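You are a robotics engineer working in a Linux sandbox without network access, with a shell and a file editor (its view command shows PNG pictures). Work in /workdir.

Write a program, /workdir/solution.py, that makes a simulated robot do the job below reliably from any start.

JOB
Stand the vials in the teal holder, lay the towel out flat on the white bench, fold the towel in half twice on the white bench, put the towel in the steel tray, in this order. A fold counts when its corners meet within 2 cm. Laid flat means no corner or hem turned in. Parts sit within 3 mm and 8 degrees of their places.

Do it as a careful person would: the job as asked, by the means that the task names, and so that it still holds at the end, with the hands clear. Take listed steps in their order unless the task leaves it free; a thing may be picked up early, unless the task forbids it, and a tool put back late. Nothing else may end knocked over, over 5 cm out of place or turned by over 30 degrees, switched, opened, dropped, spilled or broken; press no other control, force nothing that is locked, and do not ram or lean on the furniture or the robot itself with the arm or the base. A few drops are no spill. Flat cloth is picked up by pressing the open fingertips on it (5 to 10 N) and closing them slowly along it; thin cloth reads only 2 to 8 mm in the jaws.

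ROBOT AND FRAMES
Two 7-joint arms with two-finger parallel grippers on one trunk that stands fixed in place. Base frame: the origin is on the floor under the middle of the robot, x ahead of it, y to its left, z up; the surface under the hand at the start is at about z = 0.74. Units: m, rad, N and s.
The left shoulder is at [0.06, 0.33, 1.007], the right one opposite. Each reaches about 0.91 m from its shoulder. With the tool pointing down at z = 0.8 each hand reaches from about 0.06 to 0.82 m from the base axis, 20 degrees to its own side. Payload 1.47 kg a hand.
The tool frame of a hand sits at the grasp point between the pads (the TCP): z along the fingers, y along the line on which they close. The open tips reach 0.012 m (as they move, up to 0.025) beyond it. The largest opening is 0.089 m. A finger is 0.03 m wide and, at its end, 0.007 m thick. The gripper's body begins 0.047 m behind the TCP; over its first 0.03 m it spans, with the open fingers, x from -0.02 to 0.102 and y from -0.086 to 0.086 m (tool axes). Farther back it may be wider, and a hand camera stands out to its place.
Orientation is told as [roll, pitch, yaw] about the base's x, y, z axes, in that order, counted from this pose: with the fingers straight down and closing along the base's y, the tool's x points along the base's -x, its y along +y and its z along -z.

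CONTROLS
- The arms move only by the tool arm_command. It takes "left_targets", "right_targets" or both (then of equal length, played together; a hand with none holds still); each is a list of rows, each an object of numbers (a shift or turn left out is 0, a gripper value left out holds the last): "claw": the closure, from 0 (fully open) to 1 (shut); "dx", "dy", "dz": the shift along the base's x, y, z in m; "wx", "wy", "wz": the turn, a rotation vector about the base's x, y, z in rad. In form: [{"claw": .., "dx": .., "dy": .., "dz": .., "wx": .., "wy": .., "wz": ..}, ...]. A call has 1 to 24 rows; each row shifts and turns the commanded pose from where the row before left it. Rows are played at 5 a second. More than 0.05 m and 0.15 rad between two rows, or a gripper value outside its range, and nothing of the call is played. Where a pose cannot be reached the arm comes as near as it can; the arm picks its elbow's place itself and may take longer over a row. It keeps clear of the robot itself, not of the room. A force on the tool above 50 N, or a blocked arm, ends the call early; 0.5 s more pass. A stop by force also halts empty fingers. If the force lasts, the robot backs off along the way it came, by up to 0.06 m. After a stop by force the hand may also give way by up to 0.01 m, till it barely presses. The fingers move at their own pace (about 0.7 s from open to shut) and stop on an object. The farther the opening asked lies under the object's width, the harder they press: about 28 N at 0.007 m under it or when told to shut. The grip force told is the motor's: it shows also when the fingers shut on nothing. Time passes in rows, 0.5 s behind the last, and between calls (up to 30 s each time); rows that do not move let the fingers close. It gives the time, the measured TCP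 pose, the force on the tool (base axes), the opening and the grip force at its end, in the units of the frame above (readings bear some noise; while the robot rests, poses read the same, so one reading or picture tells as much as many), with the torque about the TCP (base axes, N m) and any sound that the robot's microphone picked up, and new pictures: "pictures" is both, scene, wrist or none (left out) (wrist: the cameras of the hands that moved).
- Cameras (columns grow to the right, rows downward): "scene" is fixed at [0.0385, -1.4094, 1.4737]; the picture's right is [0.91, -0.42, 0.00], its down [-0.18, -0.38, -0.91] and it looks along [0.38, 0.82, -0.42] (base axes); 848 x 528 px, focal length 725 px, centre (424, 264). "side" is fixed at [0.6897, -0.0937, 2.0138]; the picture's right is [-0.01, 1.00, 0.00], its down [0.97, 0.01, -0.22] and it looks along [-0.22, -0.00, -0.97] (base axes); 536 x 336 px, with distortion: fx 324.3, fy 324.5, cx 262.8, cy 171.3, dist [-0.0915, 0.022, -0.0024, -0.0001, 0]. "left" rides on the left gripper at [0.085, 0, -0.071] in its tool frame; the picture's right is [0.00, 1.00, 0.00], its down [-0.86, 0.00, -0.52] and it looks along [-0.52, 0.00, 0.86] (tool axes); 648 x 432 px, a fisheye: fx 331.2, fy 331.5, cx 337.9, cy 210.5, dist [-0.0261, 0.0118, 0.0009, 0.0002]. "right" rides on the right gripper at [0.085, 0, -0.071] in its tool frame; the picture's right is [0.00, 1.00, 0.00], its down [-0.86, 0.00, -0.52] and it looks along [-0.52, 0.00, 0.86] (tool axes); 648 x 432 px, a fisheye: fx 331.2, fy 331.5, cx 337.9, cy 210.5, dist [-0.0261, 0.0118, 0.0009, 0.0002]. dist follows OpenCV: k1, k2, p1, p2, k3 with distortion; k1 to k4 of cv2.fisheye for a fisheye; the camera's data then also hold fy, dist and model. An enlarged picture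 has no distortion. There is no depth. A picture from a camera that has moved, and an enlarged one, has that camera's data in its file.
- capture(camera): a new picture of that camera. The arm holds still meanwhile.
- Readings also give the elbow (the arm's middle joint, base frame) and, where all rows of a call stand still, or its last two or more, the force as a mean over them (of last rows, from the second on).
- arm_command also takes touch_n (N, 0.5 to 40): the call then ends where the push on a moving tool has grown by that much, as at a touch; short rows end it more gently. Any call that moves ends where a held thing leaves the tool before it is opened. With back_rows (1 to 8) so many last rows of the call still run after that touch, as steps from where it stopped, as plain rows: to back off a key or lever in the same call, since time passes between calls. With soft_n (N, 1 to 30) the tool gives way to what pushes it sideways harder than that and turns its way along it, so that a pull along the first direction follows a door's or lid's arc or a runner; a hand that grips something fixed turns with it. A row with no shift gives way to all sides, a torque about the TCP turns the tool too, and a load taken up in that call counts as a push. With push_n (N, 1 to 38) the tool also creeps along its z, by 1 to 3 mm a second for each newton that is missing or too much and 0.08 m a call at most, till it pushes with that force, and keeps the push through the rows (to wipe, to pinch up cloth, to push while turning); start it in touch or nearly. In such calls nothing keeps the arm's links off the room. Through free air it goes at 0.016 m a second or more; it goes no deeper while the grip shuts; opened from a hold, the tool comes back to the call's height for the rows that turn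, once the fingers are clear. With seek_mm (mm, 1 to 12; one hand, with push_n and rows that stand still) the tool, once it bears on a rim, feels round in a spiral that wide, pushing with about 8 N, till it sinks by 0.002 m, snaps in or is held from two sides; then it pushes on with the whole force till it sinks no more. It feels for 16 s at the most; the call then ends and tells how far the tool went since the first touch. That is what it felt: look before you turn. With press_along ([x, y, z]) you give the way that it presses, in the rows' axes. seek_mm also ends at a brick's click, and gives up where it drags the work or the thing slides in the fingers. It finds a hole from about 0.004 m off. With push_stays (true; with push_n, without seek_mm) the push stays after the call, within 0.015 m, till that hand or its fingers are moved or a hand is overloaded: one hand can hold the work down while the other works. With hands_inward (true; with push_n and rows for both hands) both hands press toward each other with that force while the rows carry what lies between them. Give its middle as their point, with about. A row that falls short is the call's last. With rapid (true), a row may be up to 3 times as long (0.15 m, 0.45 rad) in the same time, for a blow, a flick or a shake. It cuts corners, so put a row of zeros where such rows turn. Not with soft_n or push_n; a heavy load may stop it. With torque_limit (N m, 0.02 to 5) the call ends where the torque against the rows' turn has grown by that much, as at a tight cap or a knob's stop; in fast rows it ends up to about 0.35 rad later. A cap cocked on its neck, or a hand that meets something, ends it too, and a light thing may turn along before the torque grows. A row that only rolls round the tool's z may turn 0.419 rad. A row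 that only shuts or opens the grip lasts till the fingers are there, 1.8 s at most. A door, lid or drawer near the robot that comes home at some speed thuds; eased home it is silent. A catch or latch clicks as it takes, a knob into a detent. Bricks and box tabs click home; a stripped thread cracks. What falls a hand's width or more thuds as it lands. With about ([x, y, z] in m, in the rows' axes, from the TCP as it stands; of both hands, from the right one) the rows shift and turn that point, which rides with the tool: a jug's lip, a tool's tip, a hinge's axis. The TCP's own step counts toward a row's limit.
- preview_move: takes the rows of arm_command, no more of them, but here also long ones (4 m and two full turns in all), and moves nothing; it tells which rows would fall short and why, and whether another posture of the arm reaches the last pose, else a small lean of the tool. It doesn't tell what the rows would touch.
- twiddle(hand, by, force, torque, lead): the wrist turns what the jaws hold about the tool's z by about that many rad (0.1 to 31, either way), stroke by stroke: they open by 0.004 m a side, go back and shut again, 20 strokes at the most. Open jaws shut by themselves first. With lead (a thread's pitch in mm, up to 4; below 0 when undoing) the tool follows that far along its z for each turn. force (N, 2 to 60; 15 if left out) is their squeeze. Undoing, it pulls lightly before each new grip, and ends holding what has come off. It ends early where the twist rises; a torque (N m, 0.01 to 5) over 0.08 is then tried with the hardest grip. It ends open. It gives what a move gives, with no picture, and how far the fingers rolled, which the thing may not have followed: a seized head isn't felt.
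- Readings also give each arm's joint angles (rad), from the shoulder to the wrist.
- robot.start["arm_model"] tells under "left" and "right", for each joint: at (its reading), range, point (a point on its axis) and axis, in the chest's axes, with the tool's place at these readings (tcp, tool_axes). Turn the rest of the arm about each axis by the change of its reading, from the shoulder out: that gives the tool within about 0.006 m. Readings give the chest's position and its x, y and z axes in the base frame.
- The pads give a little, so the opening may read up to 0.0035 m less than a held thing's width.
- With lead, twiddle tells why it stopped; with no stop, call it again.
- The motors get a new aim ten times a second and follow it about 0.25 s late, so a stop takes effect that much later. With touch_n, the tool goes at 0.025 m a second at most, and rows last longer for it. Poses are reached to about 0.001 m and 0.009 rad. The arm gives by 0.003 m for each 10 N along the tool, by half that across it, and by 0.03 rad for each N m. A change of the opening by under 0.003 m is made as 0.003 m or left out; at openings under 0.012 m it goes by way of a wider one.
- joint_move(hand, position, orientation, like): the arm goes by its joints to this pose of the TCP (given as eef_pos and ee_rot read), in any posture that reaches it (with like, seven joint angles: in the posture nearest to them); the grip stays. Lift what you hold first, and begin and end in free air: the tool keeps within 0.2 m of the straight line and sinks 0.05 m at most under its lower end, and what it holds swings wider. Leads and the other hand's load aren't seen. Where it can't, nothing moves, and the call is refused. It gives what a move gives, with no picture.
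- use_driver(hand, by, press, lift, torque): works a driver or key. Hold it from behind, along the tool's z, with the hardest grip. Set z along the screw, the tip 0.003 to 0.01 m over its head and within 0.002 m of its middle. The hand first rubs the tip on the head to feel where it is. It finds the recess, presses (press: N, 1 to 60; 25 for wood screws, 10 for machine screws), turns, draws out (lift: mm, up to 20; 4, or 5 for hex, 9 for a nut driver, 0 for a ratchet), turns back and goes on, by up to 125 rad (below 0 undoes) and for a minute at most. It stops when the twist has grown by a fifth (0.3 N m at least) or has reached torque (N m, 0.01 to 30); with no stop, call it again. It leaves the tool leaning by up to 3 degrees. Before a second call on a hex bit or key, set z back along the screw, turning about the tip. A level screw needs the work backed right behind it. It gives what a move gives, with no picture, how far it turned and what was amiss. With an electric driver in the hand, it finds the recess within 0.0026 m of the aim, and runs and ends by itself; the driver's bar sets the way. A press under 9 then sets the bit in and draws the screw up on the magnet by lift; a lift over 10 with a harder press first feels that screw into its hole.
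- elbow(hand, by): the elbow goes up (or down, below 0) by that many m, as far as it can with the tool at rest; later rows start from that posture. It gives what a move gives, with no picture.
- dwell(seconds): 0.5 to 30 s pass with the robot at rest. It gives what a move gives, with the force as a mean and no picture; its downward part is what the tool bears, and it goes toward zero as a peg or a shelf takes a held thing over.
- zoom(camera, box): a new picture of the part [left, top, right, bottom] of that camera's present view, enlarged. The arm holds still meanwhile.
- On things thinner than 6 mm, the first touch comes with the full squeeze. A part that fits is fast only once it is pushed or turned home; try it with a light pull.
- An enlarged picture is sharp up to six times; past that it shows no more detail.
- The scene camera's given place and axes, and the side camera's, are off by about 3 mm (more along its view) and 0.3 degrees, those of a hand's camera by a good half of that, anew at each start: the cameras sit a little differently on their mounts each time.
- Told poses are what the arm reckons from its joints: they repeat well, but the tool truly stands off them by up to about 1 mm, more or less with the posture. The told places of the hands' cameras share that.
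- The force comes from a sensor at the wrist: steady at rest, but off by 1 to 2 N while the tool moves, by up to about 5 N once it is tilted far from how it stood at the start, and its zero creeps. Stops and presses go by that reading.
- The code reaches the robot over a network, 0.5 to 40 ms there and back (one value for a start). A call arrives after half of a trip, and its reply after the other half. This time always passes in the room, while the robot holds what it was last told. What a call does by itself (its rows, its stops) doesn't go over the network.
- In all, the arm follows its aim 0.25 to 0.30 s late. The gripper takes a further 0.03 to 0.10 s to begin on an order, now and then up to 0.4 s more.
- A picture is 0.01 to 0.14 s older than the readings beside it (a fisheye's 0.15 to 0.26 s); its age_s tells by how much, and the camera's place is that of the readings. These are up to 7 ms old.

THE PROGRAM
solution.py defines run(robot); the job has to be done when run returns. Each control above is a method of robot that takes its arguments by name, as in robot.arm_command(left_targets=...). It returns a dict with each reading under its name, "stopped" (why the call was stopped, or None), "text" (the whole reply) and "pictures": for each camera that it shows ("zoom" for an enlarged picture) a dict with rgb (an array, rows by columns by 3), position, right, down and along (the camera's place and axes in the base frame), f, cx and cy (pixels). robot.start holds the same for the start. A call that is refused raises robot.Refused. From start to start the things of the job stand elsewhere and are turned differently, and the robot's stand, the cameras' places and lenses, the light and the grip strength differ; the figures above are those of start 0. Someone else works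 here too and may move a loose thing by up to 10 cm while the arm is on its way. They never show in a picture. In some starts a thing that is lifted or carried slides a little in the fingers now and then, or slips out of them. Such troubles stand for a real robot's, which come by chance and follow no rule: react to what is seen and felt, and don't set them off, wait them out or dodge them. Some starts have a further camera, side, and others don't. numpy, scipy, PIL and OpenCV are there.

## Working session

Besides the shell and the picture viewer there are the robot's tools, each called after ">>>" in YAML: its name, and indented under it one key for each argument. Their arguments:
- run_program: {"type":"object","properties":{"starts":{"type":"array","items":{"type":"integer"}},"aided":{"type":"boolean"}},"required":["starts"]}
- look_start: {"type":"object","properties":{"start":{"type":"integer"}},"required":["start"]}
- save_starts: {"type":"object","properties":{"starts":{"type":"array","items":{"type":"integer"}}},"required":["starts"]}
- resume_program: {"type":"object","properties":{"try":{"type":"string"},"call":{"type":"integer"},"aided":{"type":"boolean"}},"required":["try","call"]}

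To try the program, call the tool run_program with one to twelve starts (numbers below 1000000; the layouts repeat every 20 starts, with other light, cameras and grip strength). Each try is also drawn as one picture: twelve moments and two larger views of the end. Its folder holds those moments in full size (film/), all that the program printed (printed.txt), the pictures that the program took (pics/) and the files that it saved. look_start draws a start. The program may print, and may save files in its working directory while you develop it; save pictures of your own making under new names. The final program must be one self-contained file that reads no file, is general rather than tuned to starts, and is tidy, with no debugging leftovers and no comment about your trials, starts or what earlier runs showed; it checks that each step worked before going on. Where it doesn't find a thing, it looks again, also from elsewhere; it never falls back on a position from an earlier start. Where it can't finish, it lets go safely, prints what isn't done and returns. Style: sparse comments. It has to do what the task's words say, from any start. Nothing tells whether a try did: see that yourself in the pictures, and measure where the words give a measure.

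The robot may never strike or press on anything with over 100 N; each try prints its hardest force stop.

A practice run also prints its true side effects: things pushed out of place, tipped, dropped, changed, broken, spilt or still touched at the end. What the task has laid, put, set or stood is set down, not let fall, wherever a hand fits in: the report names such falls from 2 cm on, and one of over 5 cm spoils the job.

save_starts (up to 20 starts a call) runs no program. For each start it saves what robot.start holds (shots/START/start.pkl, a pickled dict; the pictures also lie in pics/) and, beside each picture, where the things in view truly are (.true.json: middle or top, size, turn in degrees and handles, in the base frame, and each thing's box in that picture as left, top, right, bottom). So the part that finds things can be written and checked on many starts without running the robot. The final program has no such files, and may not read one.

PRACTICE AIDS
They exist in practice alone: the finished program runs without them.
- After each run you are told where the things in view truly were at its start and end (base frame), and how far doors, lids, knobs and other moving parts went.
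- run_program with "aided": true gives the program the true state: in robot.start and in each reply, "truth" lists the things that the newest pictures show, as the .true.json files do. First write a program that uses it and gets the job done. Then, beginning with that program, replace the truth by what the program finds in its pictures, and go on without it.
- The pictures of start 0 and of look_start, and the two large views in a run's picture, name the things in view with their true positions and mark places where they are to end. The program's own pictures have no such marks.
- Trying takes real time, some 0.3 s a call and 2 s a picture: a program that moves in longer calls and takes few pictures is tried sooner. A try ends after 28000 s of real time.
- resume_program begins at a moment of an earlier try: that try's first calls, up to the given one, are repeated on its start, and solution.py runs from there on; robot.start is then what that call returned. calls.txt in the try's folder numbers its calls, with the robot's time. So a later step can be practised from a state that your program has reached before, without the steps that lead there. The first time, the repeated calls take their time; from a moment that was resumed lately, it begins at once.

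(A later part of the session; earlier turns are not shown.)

View /workdir/view/s.png

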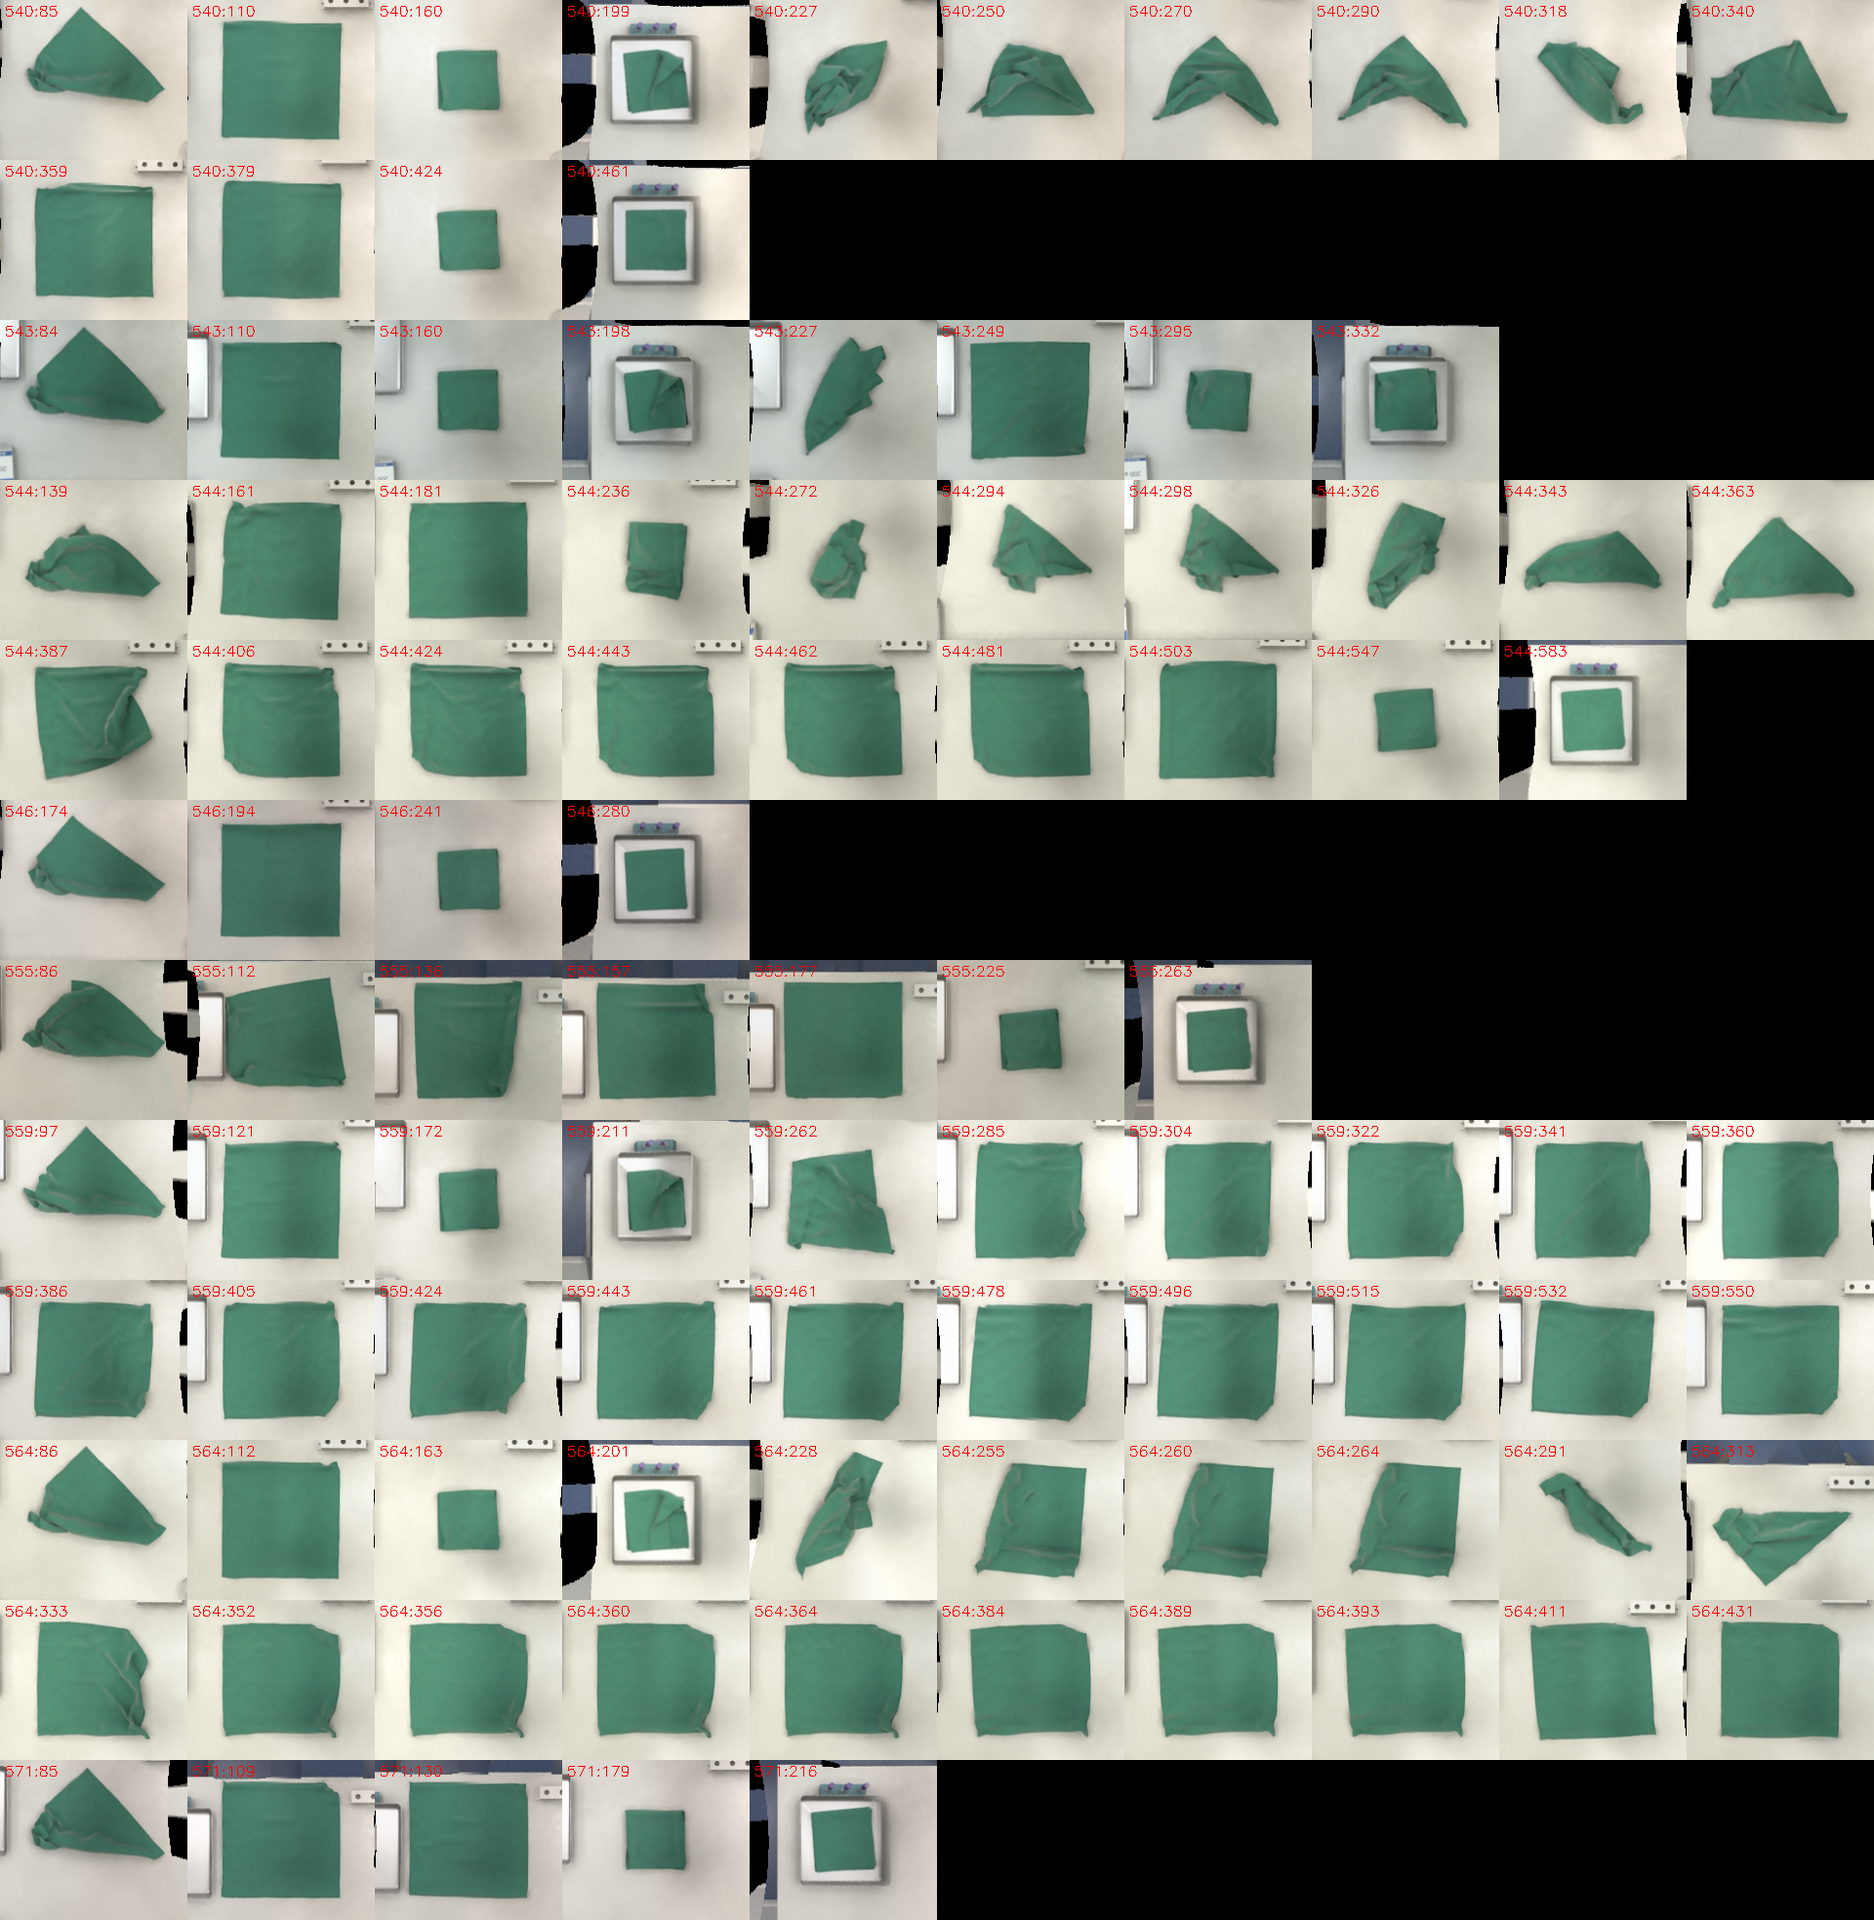

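```bash
cd /workdir && cat src/f_towel.py
```

```text
# width: the jaws' opening; bite: from the edge that they close across to the inner finger; tilt: lowers the outer
# finger to the bench; inset: from the outline to the middle of the fingers; retry: what another try, if any, adds
# to that; press: the force on the bench; firm: the least that a good hold reads in the jaws
Pinch = namedtuple("Pinch", "width bite tilt inset retry press firm")
TIP = Pinch(0.04, 0.0, 0.0, 0.016, 0.005, 6.5, 0.0014)
TUFT = Pinch(0.04, 0.0, 0.0, 0.044, -0.01, 6.5, 0.0014)
HEM = Pinch(0.036, 0.032, 0.02, 0.016, 0.005, 8.0, 0.0014)
RIDGE = Pinch(0.04, 0.0, 0.0, 0.013, 0.0, 8.0, 0.00215)
CREASE = Pinch(0.04, 0.021, 0.09, 0.016, 0.0, 7.0, 0.0014)
SCOOP_TILT = 0.8
CREASE_TILT = 0.7
OVER_THE_RIM = ((0.06, 0.185), (0.06, 0.128), (0.0, 0.125), (-0.04, 0.117), (-0.075, 0.095), (-0.11, 0.06),
                (-0.145, 0.015), (-0.166, -0.016), (-0.173, -0.024))
Grip = namedtuple("Grip", "point out outer pinch")
Grip.__doc__ = "The jaws close along out, near a point of the outline that faces outer."


def between_fingers(grip):
    pinch = grip.pinch
    return grip.point - pinch.inset * grip.outer + (pinch.width / 2 - pinch.bite if pinch.bite else 0) * grip.out


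def next_try(grip):
    return grip._replace(point=grip.point - grip.pinch.retry * (grip.outer + bool(grip.pinch.bite) * grip.out))


def line_grips(ends, out, pinch):
    """Grips for the two ends of a line, given by hand."""
    axis = unit(ends["left"] - ends["right"])
    out = across(axis) * np.sign(across(axis) @ out)
    return {hand: Grip(ends[hand], out, SIDE[hand] * axis, pinch) for hand in HANDS}


def corner_grip(corner, pinch):
    return Grip(corner.p, across(corner.out), corner.out, pinch)


def by_hand(pair, key=lambda p: p[1]):
    return dict(zip(HANDS, sorted(pair, key=key, reverse=True)))


class Scoop(namedtuple("Scoop", "corner way splay camera depth opening")):
    """The left hand's approach to an edge that runs to the right from a corner; the cloth lies along the way."""

    def pose(self, inset, forward, height=0.002, width=None):
        point = at(self.corner - inset * across(self.way) + forward * self.way, BENCH_Z + height)
        pointing = turned(self.way, -self.splay)
        yaw = yaw_for("left", self.corner, self.camera * across(pointing))
        return lower_tip_at(point, yaw, SCOOP_TILT * pointing, self.opening if width is None else width)


class Hold:
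    """Poses for two hands that hold the towel between them and turn it till they stand on an axis."""

    def __init__(self, arms, axis):
        left, right = (arms.tips(hand)[:2] for hand in HANDS)
        self.middle, self.apart, self.heading = (left + right) / 2, norm(left - right), heading(left - right)
        self.turn = wrap(heading(axis) - self.heading)
        self.yaws = {hand: arms.aim[hand].yaw for hand in HANDS}

    def poses(self, xy, z, share=1.0, lean=UPRIGHT):
        poses = {}
        for hand in HANDS:
            point = at(xy + SIDE[hand] * self.apart / 2 * along(self.heading + share * self.turn), z)
            yaw = within_wrist(hand, point, self.yaws[hand] + share * self.turn)
            poses[hand] = tips_at(point, yaw, lean_to_reach(hand, point, lean))
        return poses

    def trailing(self, tail, way):
        """Lays half a towel's length down along a way from tail on; every layer is dragged all the while."""
        top = HANGING + 0.012
        knots = ((-0.035, top), (-0.028, HANGING), (0.015, HANGING - 0.012), (0.07, HANGING - 0.042),
                 (0.13, 0.06), (HANGING - 0.012, 0.016), (HANGING, 0.009))
        return [self.poses(tail + shift * way, BENCH_Z + height, lean=0.45 * (height / top - 1) * way) for shift, height in knots]


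class Fingers:
    """Pinches cloth up and lets it go."""

    def __init__(self, arms):
        self.arms = arms

    def holding(self):
        return [hand for hand in HANDS if 0.0009 < self.arms.width(hand) < 0.0125]

    def choose_yaws(self, grips, axis):
        """Yaws that keep the cameras out of the other hand's way and the wrists in range, also once on the axis."""
        points = np.array([grip.point for grip in grips.values()])
        turn = wrap(heading(axis) - heading(points[0] - points[1])) if len(points) == 2 else 0.0

        def cost(yaws):
            total, bodies = 0.0, []
            for (hand, grip), yaw in zip(grips.items(), yaws):
                later = points.mean(0) + turned(grip.point - points.mean(0), turn)
                total += abs(yaw - self.arms.aim[hand].yaw) + 20 * (abs(wrist_turn(hand, grip.point, yaw) - np.pi) > 2.8)
                total += 10 * (abs(wrist_turn(hand, later, yaw + turn) - np.pi) > 2.6)
                total += 5 * (grip.pinch == TUFT and along(yaw) @ grip.outer < 0)
                bodies.append(between_fingers(grip) - np.linspace(0, 0.06, 4)[:, None] * along(yaw))
            if len(bodies) == 2:
                total += 1000 * max(0.0, 0.115 - np.linalg.norm(bodies[0][:, None] - bodies[1], axis=2).min())
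            return total

        options = [[yaw_for(hand, grip.point, s * grip.outer) for s in (1, -1)] for hand, grip in grips.items()]
        return dict(zip(grips, min(itertools.product(*options), key=cost)))

    @staticmethod
    def over(hand, grip, yaw, height):
        point = between_fingers(grip)
        outward = grip.outer * np.sign(grip.outer @ along(azimuth(hand, point)))
        for angle in np.arange(0.0, 0.4, 0.02):
            lean = angle * outward - grip.pinch.tilt * grip.out
            if stretch(hand, tips_at(at(point, BENCH_Z), yaw, lean)) < STRETCH_LIMIT:
                break
        return tips_over(point, height, yaw, lean, grip.pinch.width)

    def refined(self, hand, grip):
        view = self.arms.look(hand)
        if grip.pinch in (TIP, TUFT):
            point = find_tip(view, grip.point, grip.outer)
        elif grip.pinch == HEM:
            point = find_corner(view, grip.point, grip.out, grip.outer, 0.012)
        elif grip.pinch == CREASE:
            point = find_corner(view, grip.point, grip.out, grip.outer)
        else:
            point = find_middle(view, grip.point, grip.outer)
        print('take', hand, grip.point, point, round(self.arms.aim[hand].yaw, 2), self.arms.aim[hand].lean)
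        return None if point is None else grip._replace(point=point)

    def close(self, grips):
        """Presses the open fingertips on the cloth and closes them slowly along it."""
        arms = self.arms
        for _ in range(4):
            excess = {hand: arms.force(hand)[2] - grip.pinch.press for hand, grip in grips.items()}
            if max(map(abs, excess.values())) < 1.5:
                break
            arms.go({hand: arms.shifted(hand, excess[hand] * 0.0005 * UP) for hand in grips})
        for hand, grip in grips.items():
            if grip.pinch == CREASE:  # drawing the top layer back rolls the crease up off the bench
                arms.go({hand: arms.shifted(hand, at(-0.008 * grip.out, 0.0))}, step=0.003)
        for share in (0.62, 0.32, 0.0, 0.0):
            if arms.go({hand: arms.shifted(hand, width=share * grip.pinch.width) for hand, grip in grips.items()}) and not share:
                break

    def floor(self, hand):
        """Where the hand would be with its fingertips on the bench."""
< truncated lines 194-356 >
...."""
        def over(height):
            return tips_over(xy, z - BENCH_Z + height, yaw, lean_to_reach(hand, at(xy, z)), 0.0)

        yaw = self.arms.aim[hand].yaw
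        if self.arms.go({hand: [over(0.08), over(0.05), over(0.05)]}):
            peek(self, 'pat')
            self.arms.sync([hand])
            self.arms.go({hand: [over(height) for height in (0.02, 0.008, 0.0, 0.0, 0.0, 0.06)]}, step=0.015)

    def let_go(self, hands, width):
        arms = self.arms
        peek(self, 'release')
        arms.go({hand: [arms.shifted(hand, width=width)] + [self.away(hand, z * UP) for z in (0.0, 0.008, 0.02, 0.11)]
                 for hand in hands})


class Towel:
    """Spreads the towel, folds it twice and lays it in the tray; begins anew if a step spoils it."""

    def __init__(self, arms, bench):
        self.arms, self.bench, self.fingers = arms, bench, Fingers(arms)
        self.cloth = find_towel(bench.views)
        self.shunned = []
        self.held_hem = -AHEAD
        self.strip = None
        self.to_do = list(TOWEL_STEPS)

    def run(self):
        self.look()
        for attempt in range(4):
            self.to_do = list(TOWEL_STEPS)
            if attempt and self.cloth.share < 0.6:
                self.shake_out()
            for step in (self.spread, self.fold_once, self.fold_again, self.stow):
                print('==', step.__name__)
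                if not step():
                    break
                self.to_do.pop(0)
            else:
                return
            if ONCE: break
        raise Failed("the towel did not come to lie as it should")

    def give_up(self):
        self.put_down()

    @staticmethod
    def viewpoint(hand, xy):
        offset = xy - shoulder(hand)[:2]
        p = at(shoulder(hand)[:2] + min(norm(offset), 0.56) * unit(offset), LOOK_Z)
        return Pose(p, yaw_for(hand, p, SIDE[hand] * LEFTWARD), UPRIGHT, 0.016)

    def look(self, near=None, z=CLOTH_Z):
        if near is None:
            near = self.cloth.box.centre if self.cloth else np.array([0.5, 0.0])
        for shift in (0.0, 0.0, 0.25, -0.25):
            middle = np.array([max(near[0], 0.36), np.clip(near[1] + shift, -0.3, 0.3)])
            self.arms.park({hand: self.viewpoint(hand, middle + 0.15 * SIDE[hand] * LEFTWARD) for hand in HANDS})
            views = [self.arms.look(hand) for hand in HANDS]
            self.bench.note_holder(views)
            self.bench.clutter = find_clutter(self.bench.views + views)
            self.cloth = find_towel(views, z)
            if (c := self.cloth): print('cloth share %.3f whole %d ragged %.3f' % (c.share, c.whole, c.ragged), 'sides', c.sides.round(3), 'missing', c.missing.round(3), 'quad', c.quad.round(3).tolist())
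            note(self)
            if self.cloth and self.cloth.whole:
                return
            if self.cloth:
                near = self.cloth.box.centre
        if not self.cloth:
            raise Failed("the towel is nowhere to be seen")

    def free_spot(self):
        return self.bench.free_spot(TOWEL / 2 + 0.04, [0.5, 0.0])

    def free_corners(self):
        """The outline's corners that fingers can get down to."""
        return [c for c in self.cloth.corners() if all(abs(box.gap(c.p - 0.02 * c.out)) > 0.03 for box in self.bench.furniture())]

    def spread(self):
        vain = 0
        for _ in range(CYCLES):
            share, corners = self.cloth.share, self.choose_corners()
            if corners and vain < 2:
                self.hang_and_lay(corners)
                vain = vain + 1 if self.cloth.share < min(share + 0.1, 0.8) else 0
            else:
                self.shake_out()
                vain = 0
            if self.lies_flat(0.935, 0.008) or share > 0.9 and self.lies_flat(0.925, 0.012):
                return True
        return False

    def lies_flat(self, share, flaw):
        return self.cloth.misfit(TOWEL, TOWEL) < 0.025 and self.cloth.flaw < flaw and self.cloth.share > share

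    def is_hem(self, a, b):
        v = Box(a.p, unit(b.p - a.p), None).local(self.cloth.outline)[:, 1]
        return 0.7 < norm(a.p - b.p) / TOWEL < 1.05 and min(v.max(), -v.min()) < 0.025

    def choose_corners(self):
        """Two points of the outline that are likely to be corners of the towel, best the ends of one hem."""
        def merit(pair):
            a, b = pair.values()
            blunt = sum(max(0.0, c.angle - 1.7) for c in (a, b))
            shunned = sum(nearest(self.shunned, c.p, 0.05) is not None for c in (a, b))
            far = sum(max(0.0, norm(c.p - shoulder(hand)[:2]) - 0.71) for hand, c in pair.items())
            slant, abreast = unit(a.p - b.p)
            return (self.is_hem(a, b) * (1.6 + 0.6 * slant) + 6 * min(norm(a.p - b.p), 0.34) + abreast
                    - 2 * blunt - 0.3 * shunned - 15 * far)

        print('corners', [(c.p.round(3).tolist(), round(c.angle, 2)) for c in self.cloth.corners()])
        pairs = [by_hand(pair, lambda c: c.p[1]) for pair in itertools.combinations(self.free_corners(), 2)
                 if norm(pair[0].p - pair[1].p) > 0.2]
        return max(pairs, key=merit, default=None)

    def hang_and_lay(self, corners):
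        """Hangs the towel between the hands, draws it taut and trails it out on the bench."""
        arms, fingers, spot = self.arms, self.fingers, self.free_spot()
        ends, hem = {hand: c.p for hand, c in corners.items()}, self.is_hem(*corners.values())
        print('spot', spot, 'pair', ends, hem); print('NOTE', 'hem' if hem else 'diag')
        inward = self.cloth.outline.mean(0) - ends["left"]
        if hem:
            grips = {hand: grip if 1.2 < corners[hand].angle < 2.05 else corner_grip(corners[hand], TIP)
                     for hand, grip in line_grips(ends, -inward, HEM).items()}
        else:
            # a pinch at the very tip curls it, which only suits the corner that is taken again
            grips = {"left": corner_grip(corners["left"], TIP), "right": corner_grip(corners["right"], TUFT)}
        self.shunned = list(ends.values())
        if not fingers.take(grips):
            return self.look()
        hold = Hold(arms, LEFTWARD)
        way = AHEAD * np.sign(inward @ across(ends["left"] - ends["right"])) if hem else AHEAD
        top, start = BENCH_Z + TOWEL + 0.005, spot - (TOWEL / 2 + 0.03) * way
        up = [hold.poses(hold.middle, BENCH_Z + 0.06, 0.0), hold.poses((hold.middle + spot) / 2, BENCH_Z + 0.24, 0.5),
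              hold.poses(spot - 0.05 * AHEAD, top)]
        if fingers.carry(up, 0.035) and fingers.draw_taut(hold, spot - 0.05 * AHEAD, top, TOWEL - 0.022 if hem else 0.39):
            end = spot + (TOWEL / 2 - 0.02) * way if hold.apart < TOWEL else self.room_for(spot + 0.13 * way, hold.apart)
            knots = ((0.0, top - BENCH_Z), (0.4, 0.2), (0.8, 0.05), (0.93, 0.018), (1.0, 0.006))
            if fingers.carry([hold.poses(start + t * (end - start), BENCH_Z + height) for t, height in knots], 0.03):
                self.shunned = [arms.tips(hand)[:2] for hand in HANDS]
                self.held_hem = (self.held_hem + way) / 2 if self.cloth.share > 0.85 else way
                fingers.let_go(HANDS, 0.045)
        self.put_down()
        self.look(spot)

    def room_for(self, middle, apart):
        """Shifts a place for both hands sideways till each has room."""
        room = self.bench.clearance()
        shifts = np.linspace(-0.1, 0.1, 21)[:, None] * LEFTWARD
        gaps = np.minimum(*(on_plan(room, middle + shifts + s * apart / 2 * LEFTWARD) for s in (1, -1)))
        return middle + shifts[np.argmax(np.minimum(gaps, 0.08) - 0.1 * abs(shifts[:, 1]))]

    def shake_out(self):
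        """Lifts the towel by a tuft of its top layer, so that it falls open and shows other corners."""
        def cost(choice):
            hand, corner = choice
            return abs(corner.angle - np.pi / 2) + 3 * abs(norm(corner.p - shoulder(hand)[:2]) - 0.58)

        print('NOTE shake')
        choices = [(hand_for([c.p]), c) for c in self.free_corners()]
        if not choices:
            raise Failed("the towel offers no hold")
        hand, corner = min(choices, key=cost)
        self.bench.stand_aside(OTHER[hand])
        self.fingers.take({hand: corner_grip(corner, TUFT)})
        self.put_down()
        self.look()

    def put_down(self):
        """If a hand still holds the towel, trails it across the free spot and lets go."""
        arms, spot = self.arms, self.free_spot()
        if not self.fingers.holding():
            return
        hand = self.fingers.holding()[-1]
        arms.go({OTHER[hand]: arms.shifted(OTHER[hand], width=0.04)})
        self.bench.stand_aside(OTHER[hand])
        way, first = unit([1.0, SIDE[hand]]), arms.tips(hand)
        points = [at(first + 0.3 * (at(spot, 0) - first), BENCH_Z + 0.4)]
        points += [at(spot + shift * way, BENCH_Z + height) for shift, height in ((-0.05, 0.52), (-0.2, 0.48), (0.16, 0.06), (0.21, 0.012))]
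        for point in points:
            arms.go({hand: tips_at(point, within_wrist(hand, point, arms.aim[hand].yaw), lean_to_reach(hand, point))}, 0.035)
        self.cloth, self.shunned = None, [arms.tips(hand)[:2]]
        self.fingers.let_go([hand], 0.045)

    def pinch_up(self, size, grips, axis=LEFTWARD):
        """Takes the towel by these grips while it is a rectangle of about that size."""
        for _ in range(4):
            if self.cloth.misfit(*size) > 0.035:
                break
            if self.fingers.take(grips(), axis):
                return True
            self.look()
        return False

    def strip_place(self):
        """Where the towel, folded once, leaves room for the hands, and a heading that the left wrist can point along."""
        room = np.minimum(*(on_plan(self.bench.clearance(), PLAN + s * TOWEL / 4 * AHEAD) for s in (1, -1))) - TOWEL / 4
        elbow_room = self.bench.tray.gap(PLAN - [TOWEL / 2 - 0.03, TOWEL / 4])
        score = 4 * np.minimum(room, 0.025) + 2 * np.minimum(elbow_room, 0.11) - np.linalg.norm(PLAN - [0.49, 0.01], axis=2)
        middle = PLAN.reshape(-1, 2)[score.argmax()]
        return middle, along(np.clip(azimuth("left", middle + [-TOWEL / 2, TOWEL / 4]) + 0.65, 0.0, 0.5))

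    def fold_once(self):
        """Lifts the towel by its middle line, so that the halves hang together, and trails it out lengthwise.
        The hem that was held keeps a curl and would tuck under if it led; turned this way, it trails."""
        def middle(a, b):
            a, b = self.cloth.end(a, unit(a - b)), self.cloth.end(b, unit(b - a))
            return (a + b) / 2 + (TOWEL + 0.003 - norm(a - b)) / 2 * self.held_hem

        def grips():
            return line_grips({hand: middle(*self.cloth.edge(SIDE[hand] * LEFTWARD)) for hand in HANDS}, AHEAD, RIDGE)

        arms, fingers = self.arms, self.fingers
        spot, way = self.strip_place()
        print('strip place', spot, way)
        if not self.pinch_up((TOWEL, TOWEL), grips, way):
            return False
        hold, top, left = Hold(arms, way), BENCH_Z + HANGING + 0.03, across(way)
        up = [hold.poses(hold.middle + t * (spot - hold.middle), top, t) for t in np.linspace(0, 1, 7)]
        if (fingers.carry(up, 0.02) and fingers.draw_taut(hold, spot, top, TOWEL - 2 * RIDGE.inset)
                and fingers.carry(hold.trailing(spot + TOWEL / 4 * left, -left), 0.015)):
            arms.go({"right": arms.shifted("right", width=0.014)})
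            fingers.let_go(["left"], 0.018)
            arms.park({"left": self.viewpoint("left", spot + 0.1 * LEFTWARD)})
            self.strip = find_strip(arms.look("left"), spot, way)
            note(self)
            if self.strip:
                return True
            fingers.let_go(["right"], 0.018)
        self.put_down()
        self.look(spot)
        return False

    def fold_again(self):
        strip = self.strip
        way = unit(strip.far - strip.near)
        if self.fingers.take_strip(strip.near, way):
            self.fingers.turn_over(strip)
        self.put_down()
        self.look(strip.far - TOWEL / 4 * (way + across(way)))
        peek(self, 'lying')
        return self.cloth.misfit(TOWEL / 2, TOWEL / 2) < FOLD_SLACK

    def pick_up_pack(self):
        """Ends with the middle of the last crease in the right hand."""
        def grips():
            return line_grips(by_hand(self.cloth.edge(-AHEAD)), -AHEAD, CREASE)

        arms, fingers = self.arms, self.fingers
        for _ in range(3):
            if not self.pinch_up((TOWEL / 2, TOWEL / 2), lambda: {"right": grips()["right"]}):
                break
            corner, way = grips()["left"].point, -grips()["left"].out
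            if fingers.take_pack(corner, way) and fingers.hand_over():
                return True
            if fingers.holding():
                back = {hand: at(((corner - arms.tips(hand)[:2]) @ way + 0.01) * way, 0.012) for hand in fingers.holding()}
                arms.go({hand: arms.aim[hand]._replace(p=fingers.floor(hand) + by) for hand, by in back.items()}, step=0.01)
            fingers.let_go(HANDS, 0.03)
            self.look()
        return False

    def stow(self):
        """Draws the towel into the tray over the far rim, which brushes its flaring layers together."""
        def held(xy, z, tilt=0.0):
            lean = lean_to_reach("right", at(xy, z), tilt * way + 0.1 * across(way))
            return tips_at(at(xy, z), yaw_for("right", xy, -across(way)), lean)

        arms, bench, fingers = self.arms, self.bench, self.fingers
        if not self.pick_up_pack():
            return False
        start, way = arms.tips("right")[:2], -across(along(arms.aim["right"].yaw))
        arms.park({"left": self.viewpoint("left", start + [-0.1, 0.2])})
        path = [held(start + 0.04 * way, BENCH_Z + 0.11), held(start + 0.07 * way, TRAY_RIM_Z + OVER_THE_RIM[0][1])]
        for _ in range(3):
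            tray = bench.tray
            way = along(wrap(heading(tray.axis), np.pi / 2))
            rim = tray.centre + TRAY_HALF * way - 0.008 * across(way)
            ready, *draw = (held(rim + shift * way, TRAY_RIM_Z + height, np.clip(-3 * shift, 0.0, 0.3)) for shift, height in OVER_THE_RIM)
            if not fingers.carry([{"right": pose} for pose in path + [ready]], 0.025):
                break
            arms.go({"left": self.viewpoint("left", tray.centre + [-0.1, 0.35])})
            print('tray seen', bench.note_holder([arms.look("left")]), tray.centre, bench.tray.centre)
            peek(self, 'hang')
            path = []
            if norm(bench.tray.centre - tray.centre) < 0.012:
                if fingers.carry([{"right": pose} for pose in draw], 0.012):
                    fingers.let_go(["right"], 0.03)
                break
        self.put_down()
        self.look(bench.tray.centre, TRAY_FLOOR_Z + 0.004)
        peek(self, 'lying')
        return self.cloth.misfit(TOWEL / 2, TOWEL / 2) < FOLD_SLACK and bench.tray.gap(self.cloth.quad).max() < 0
```

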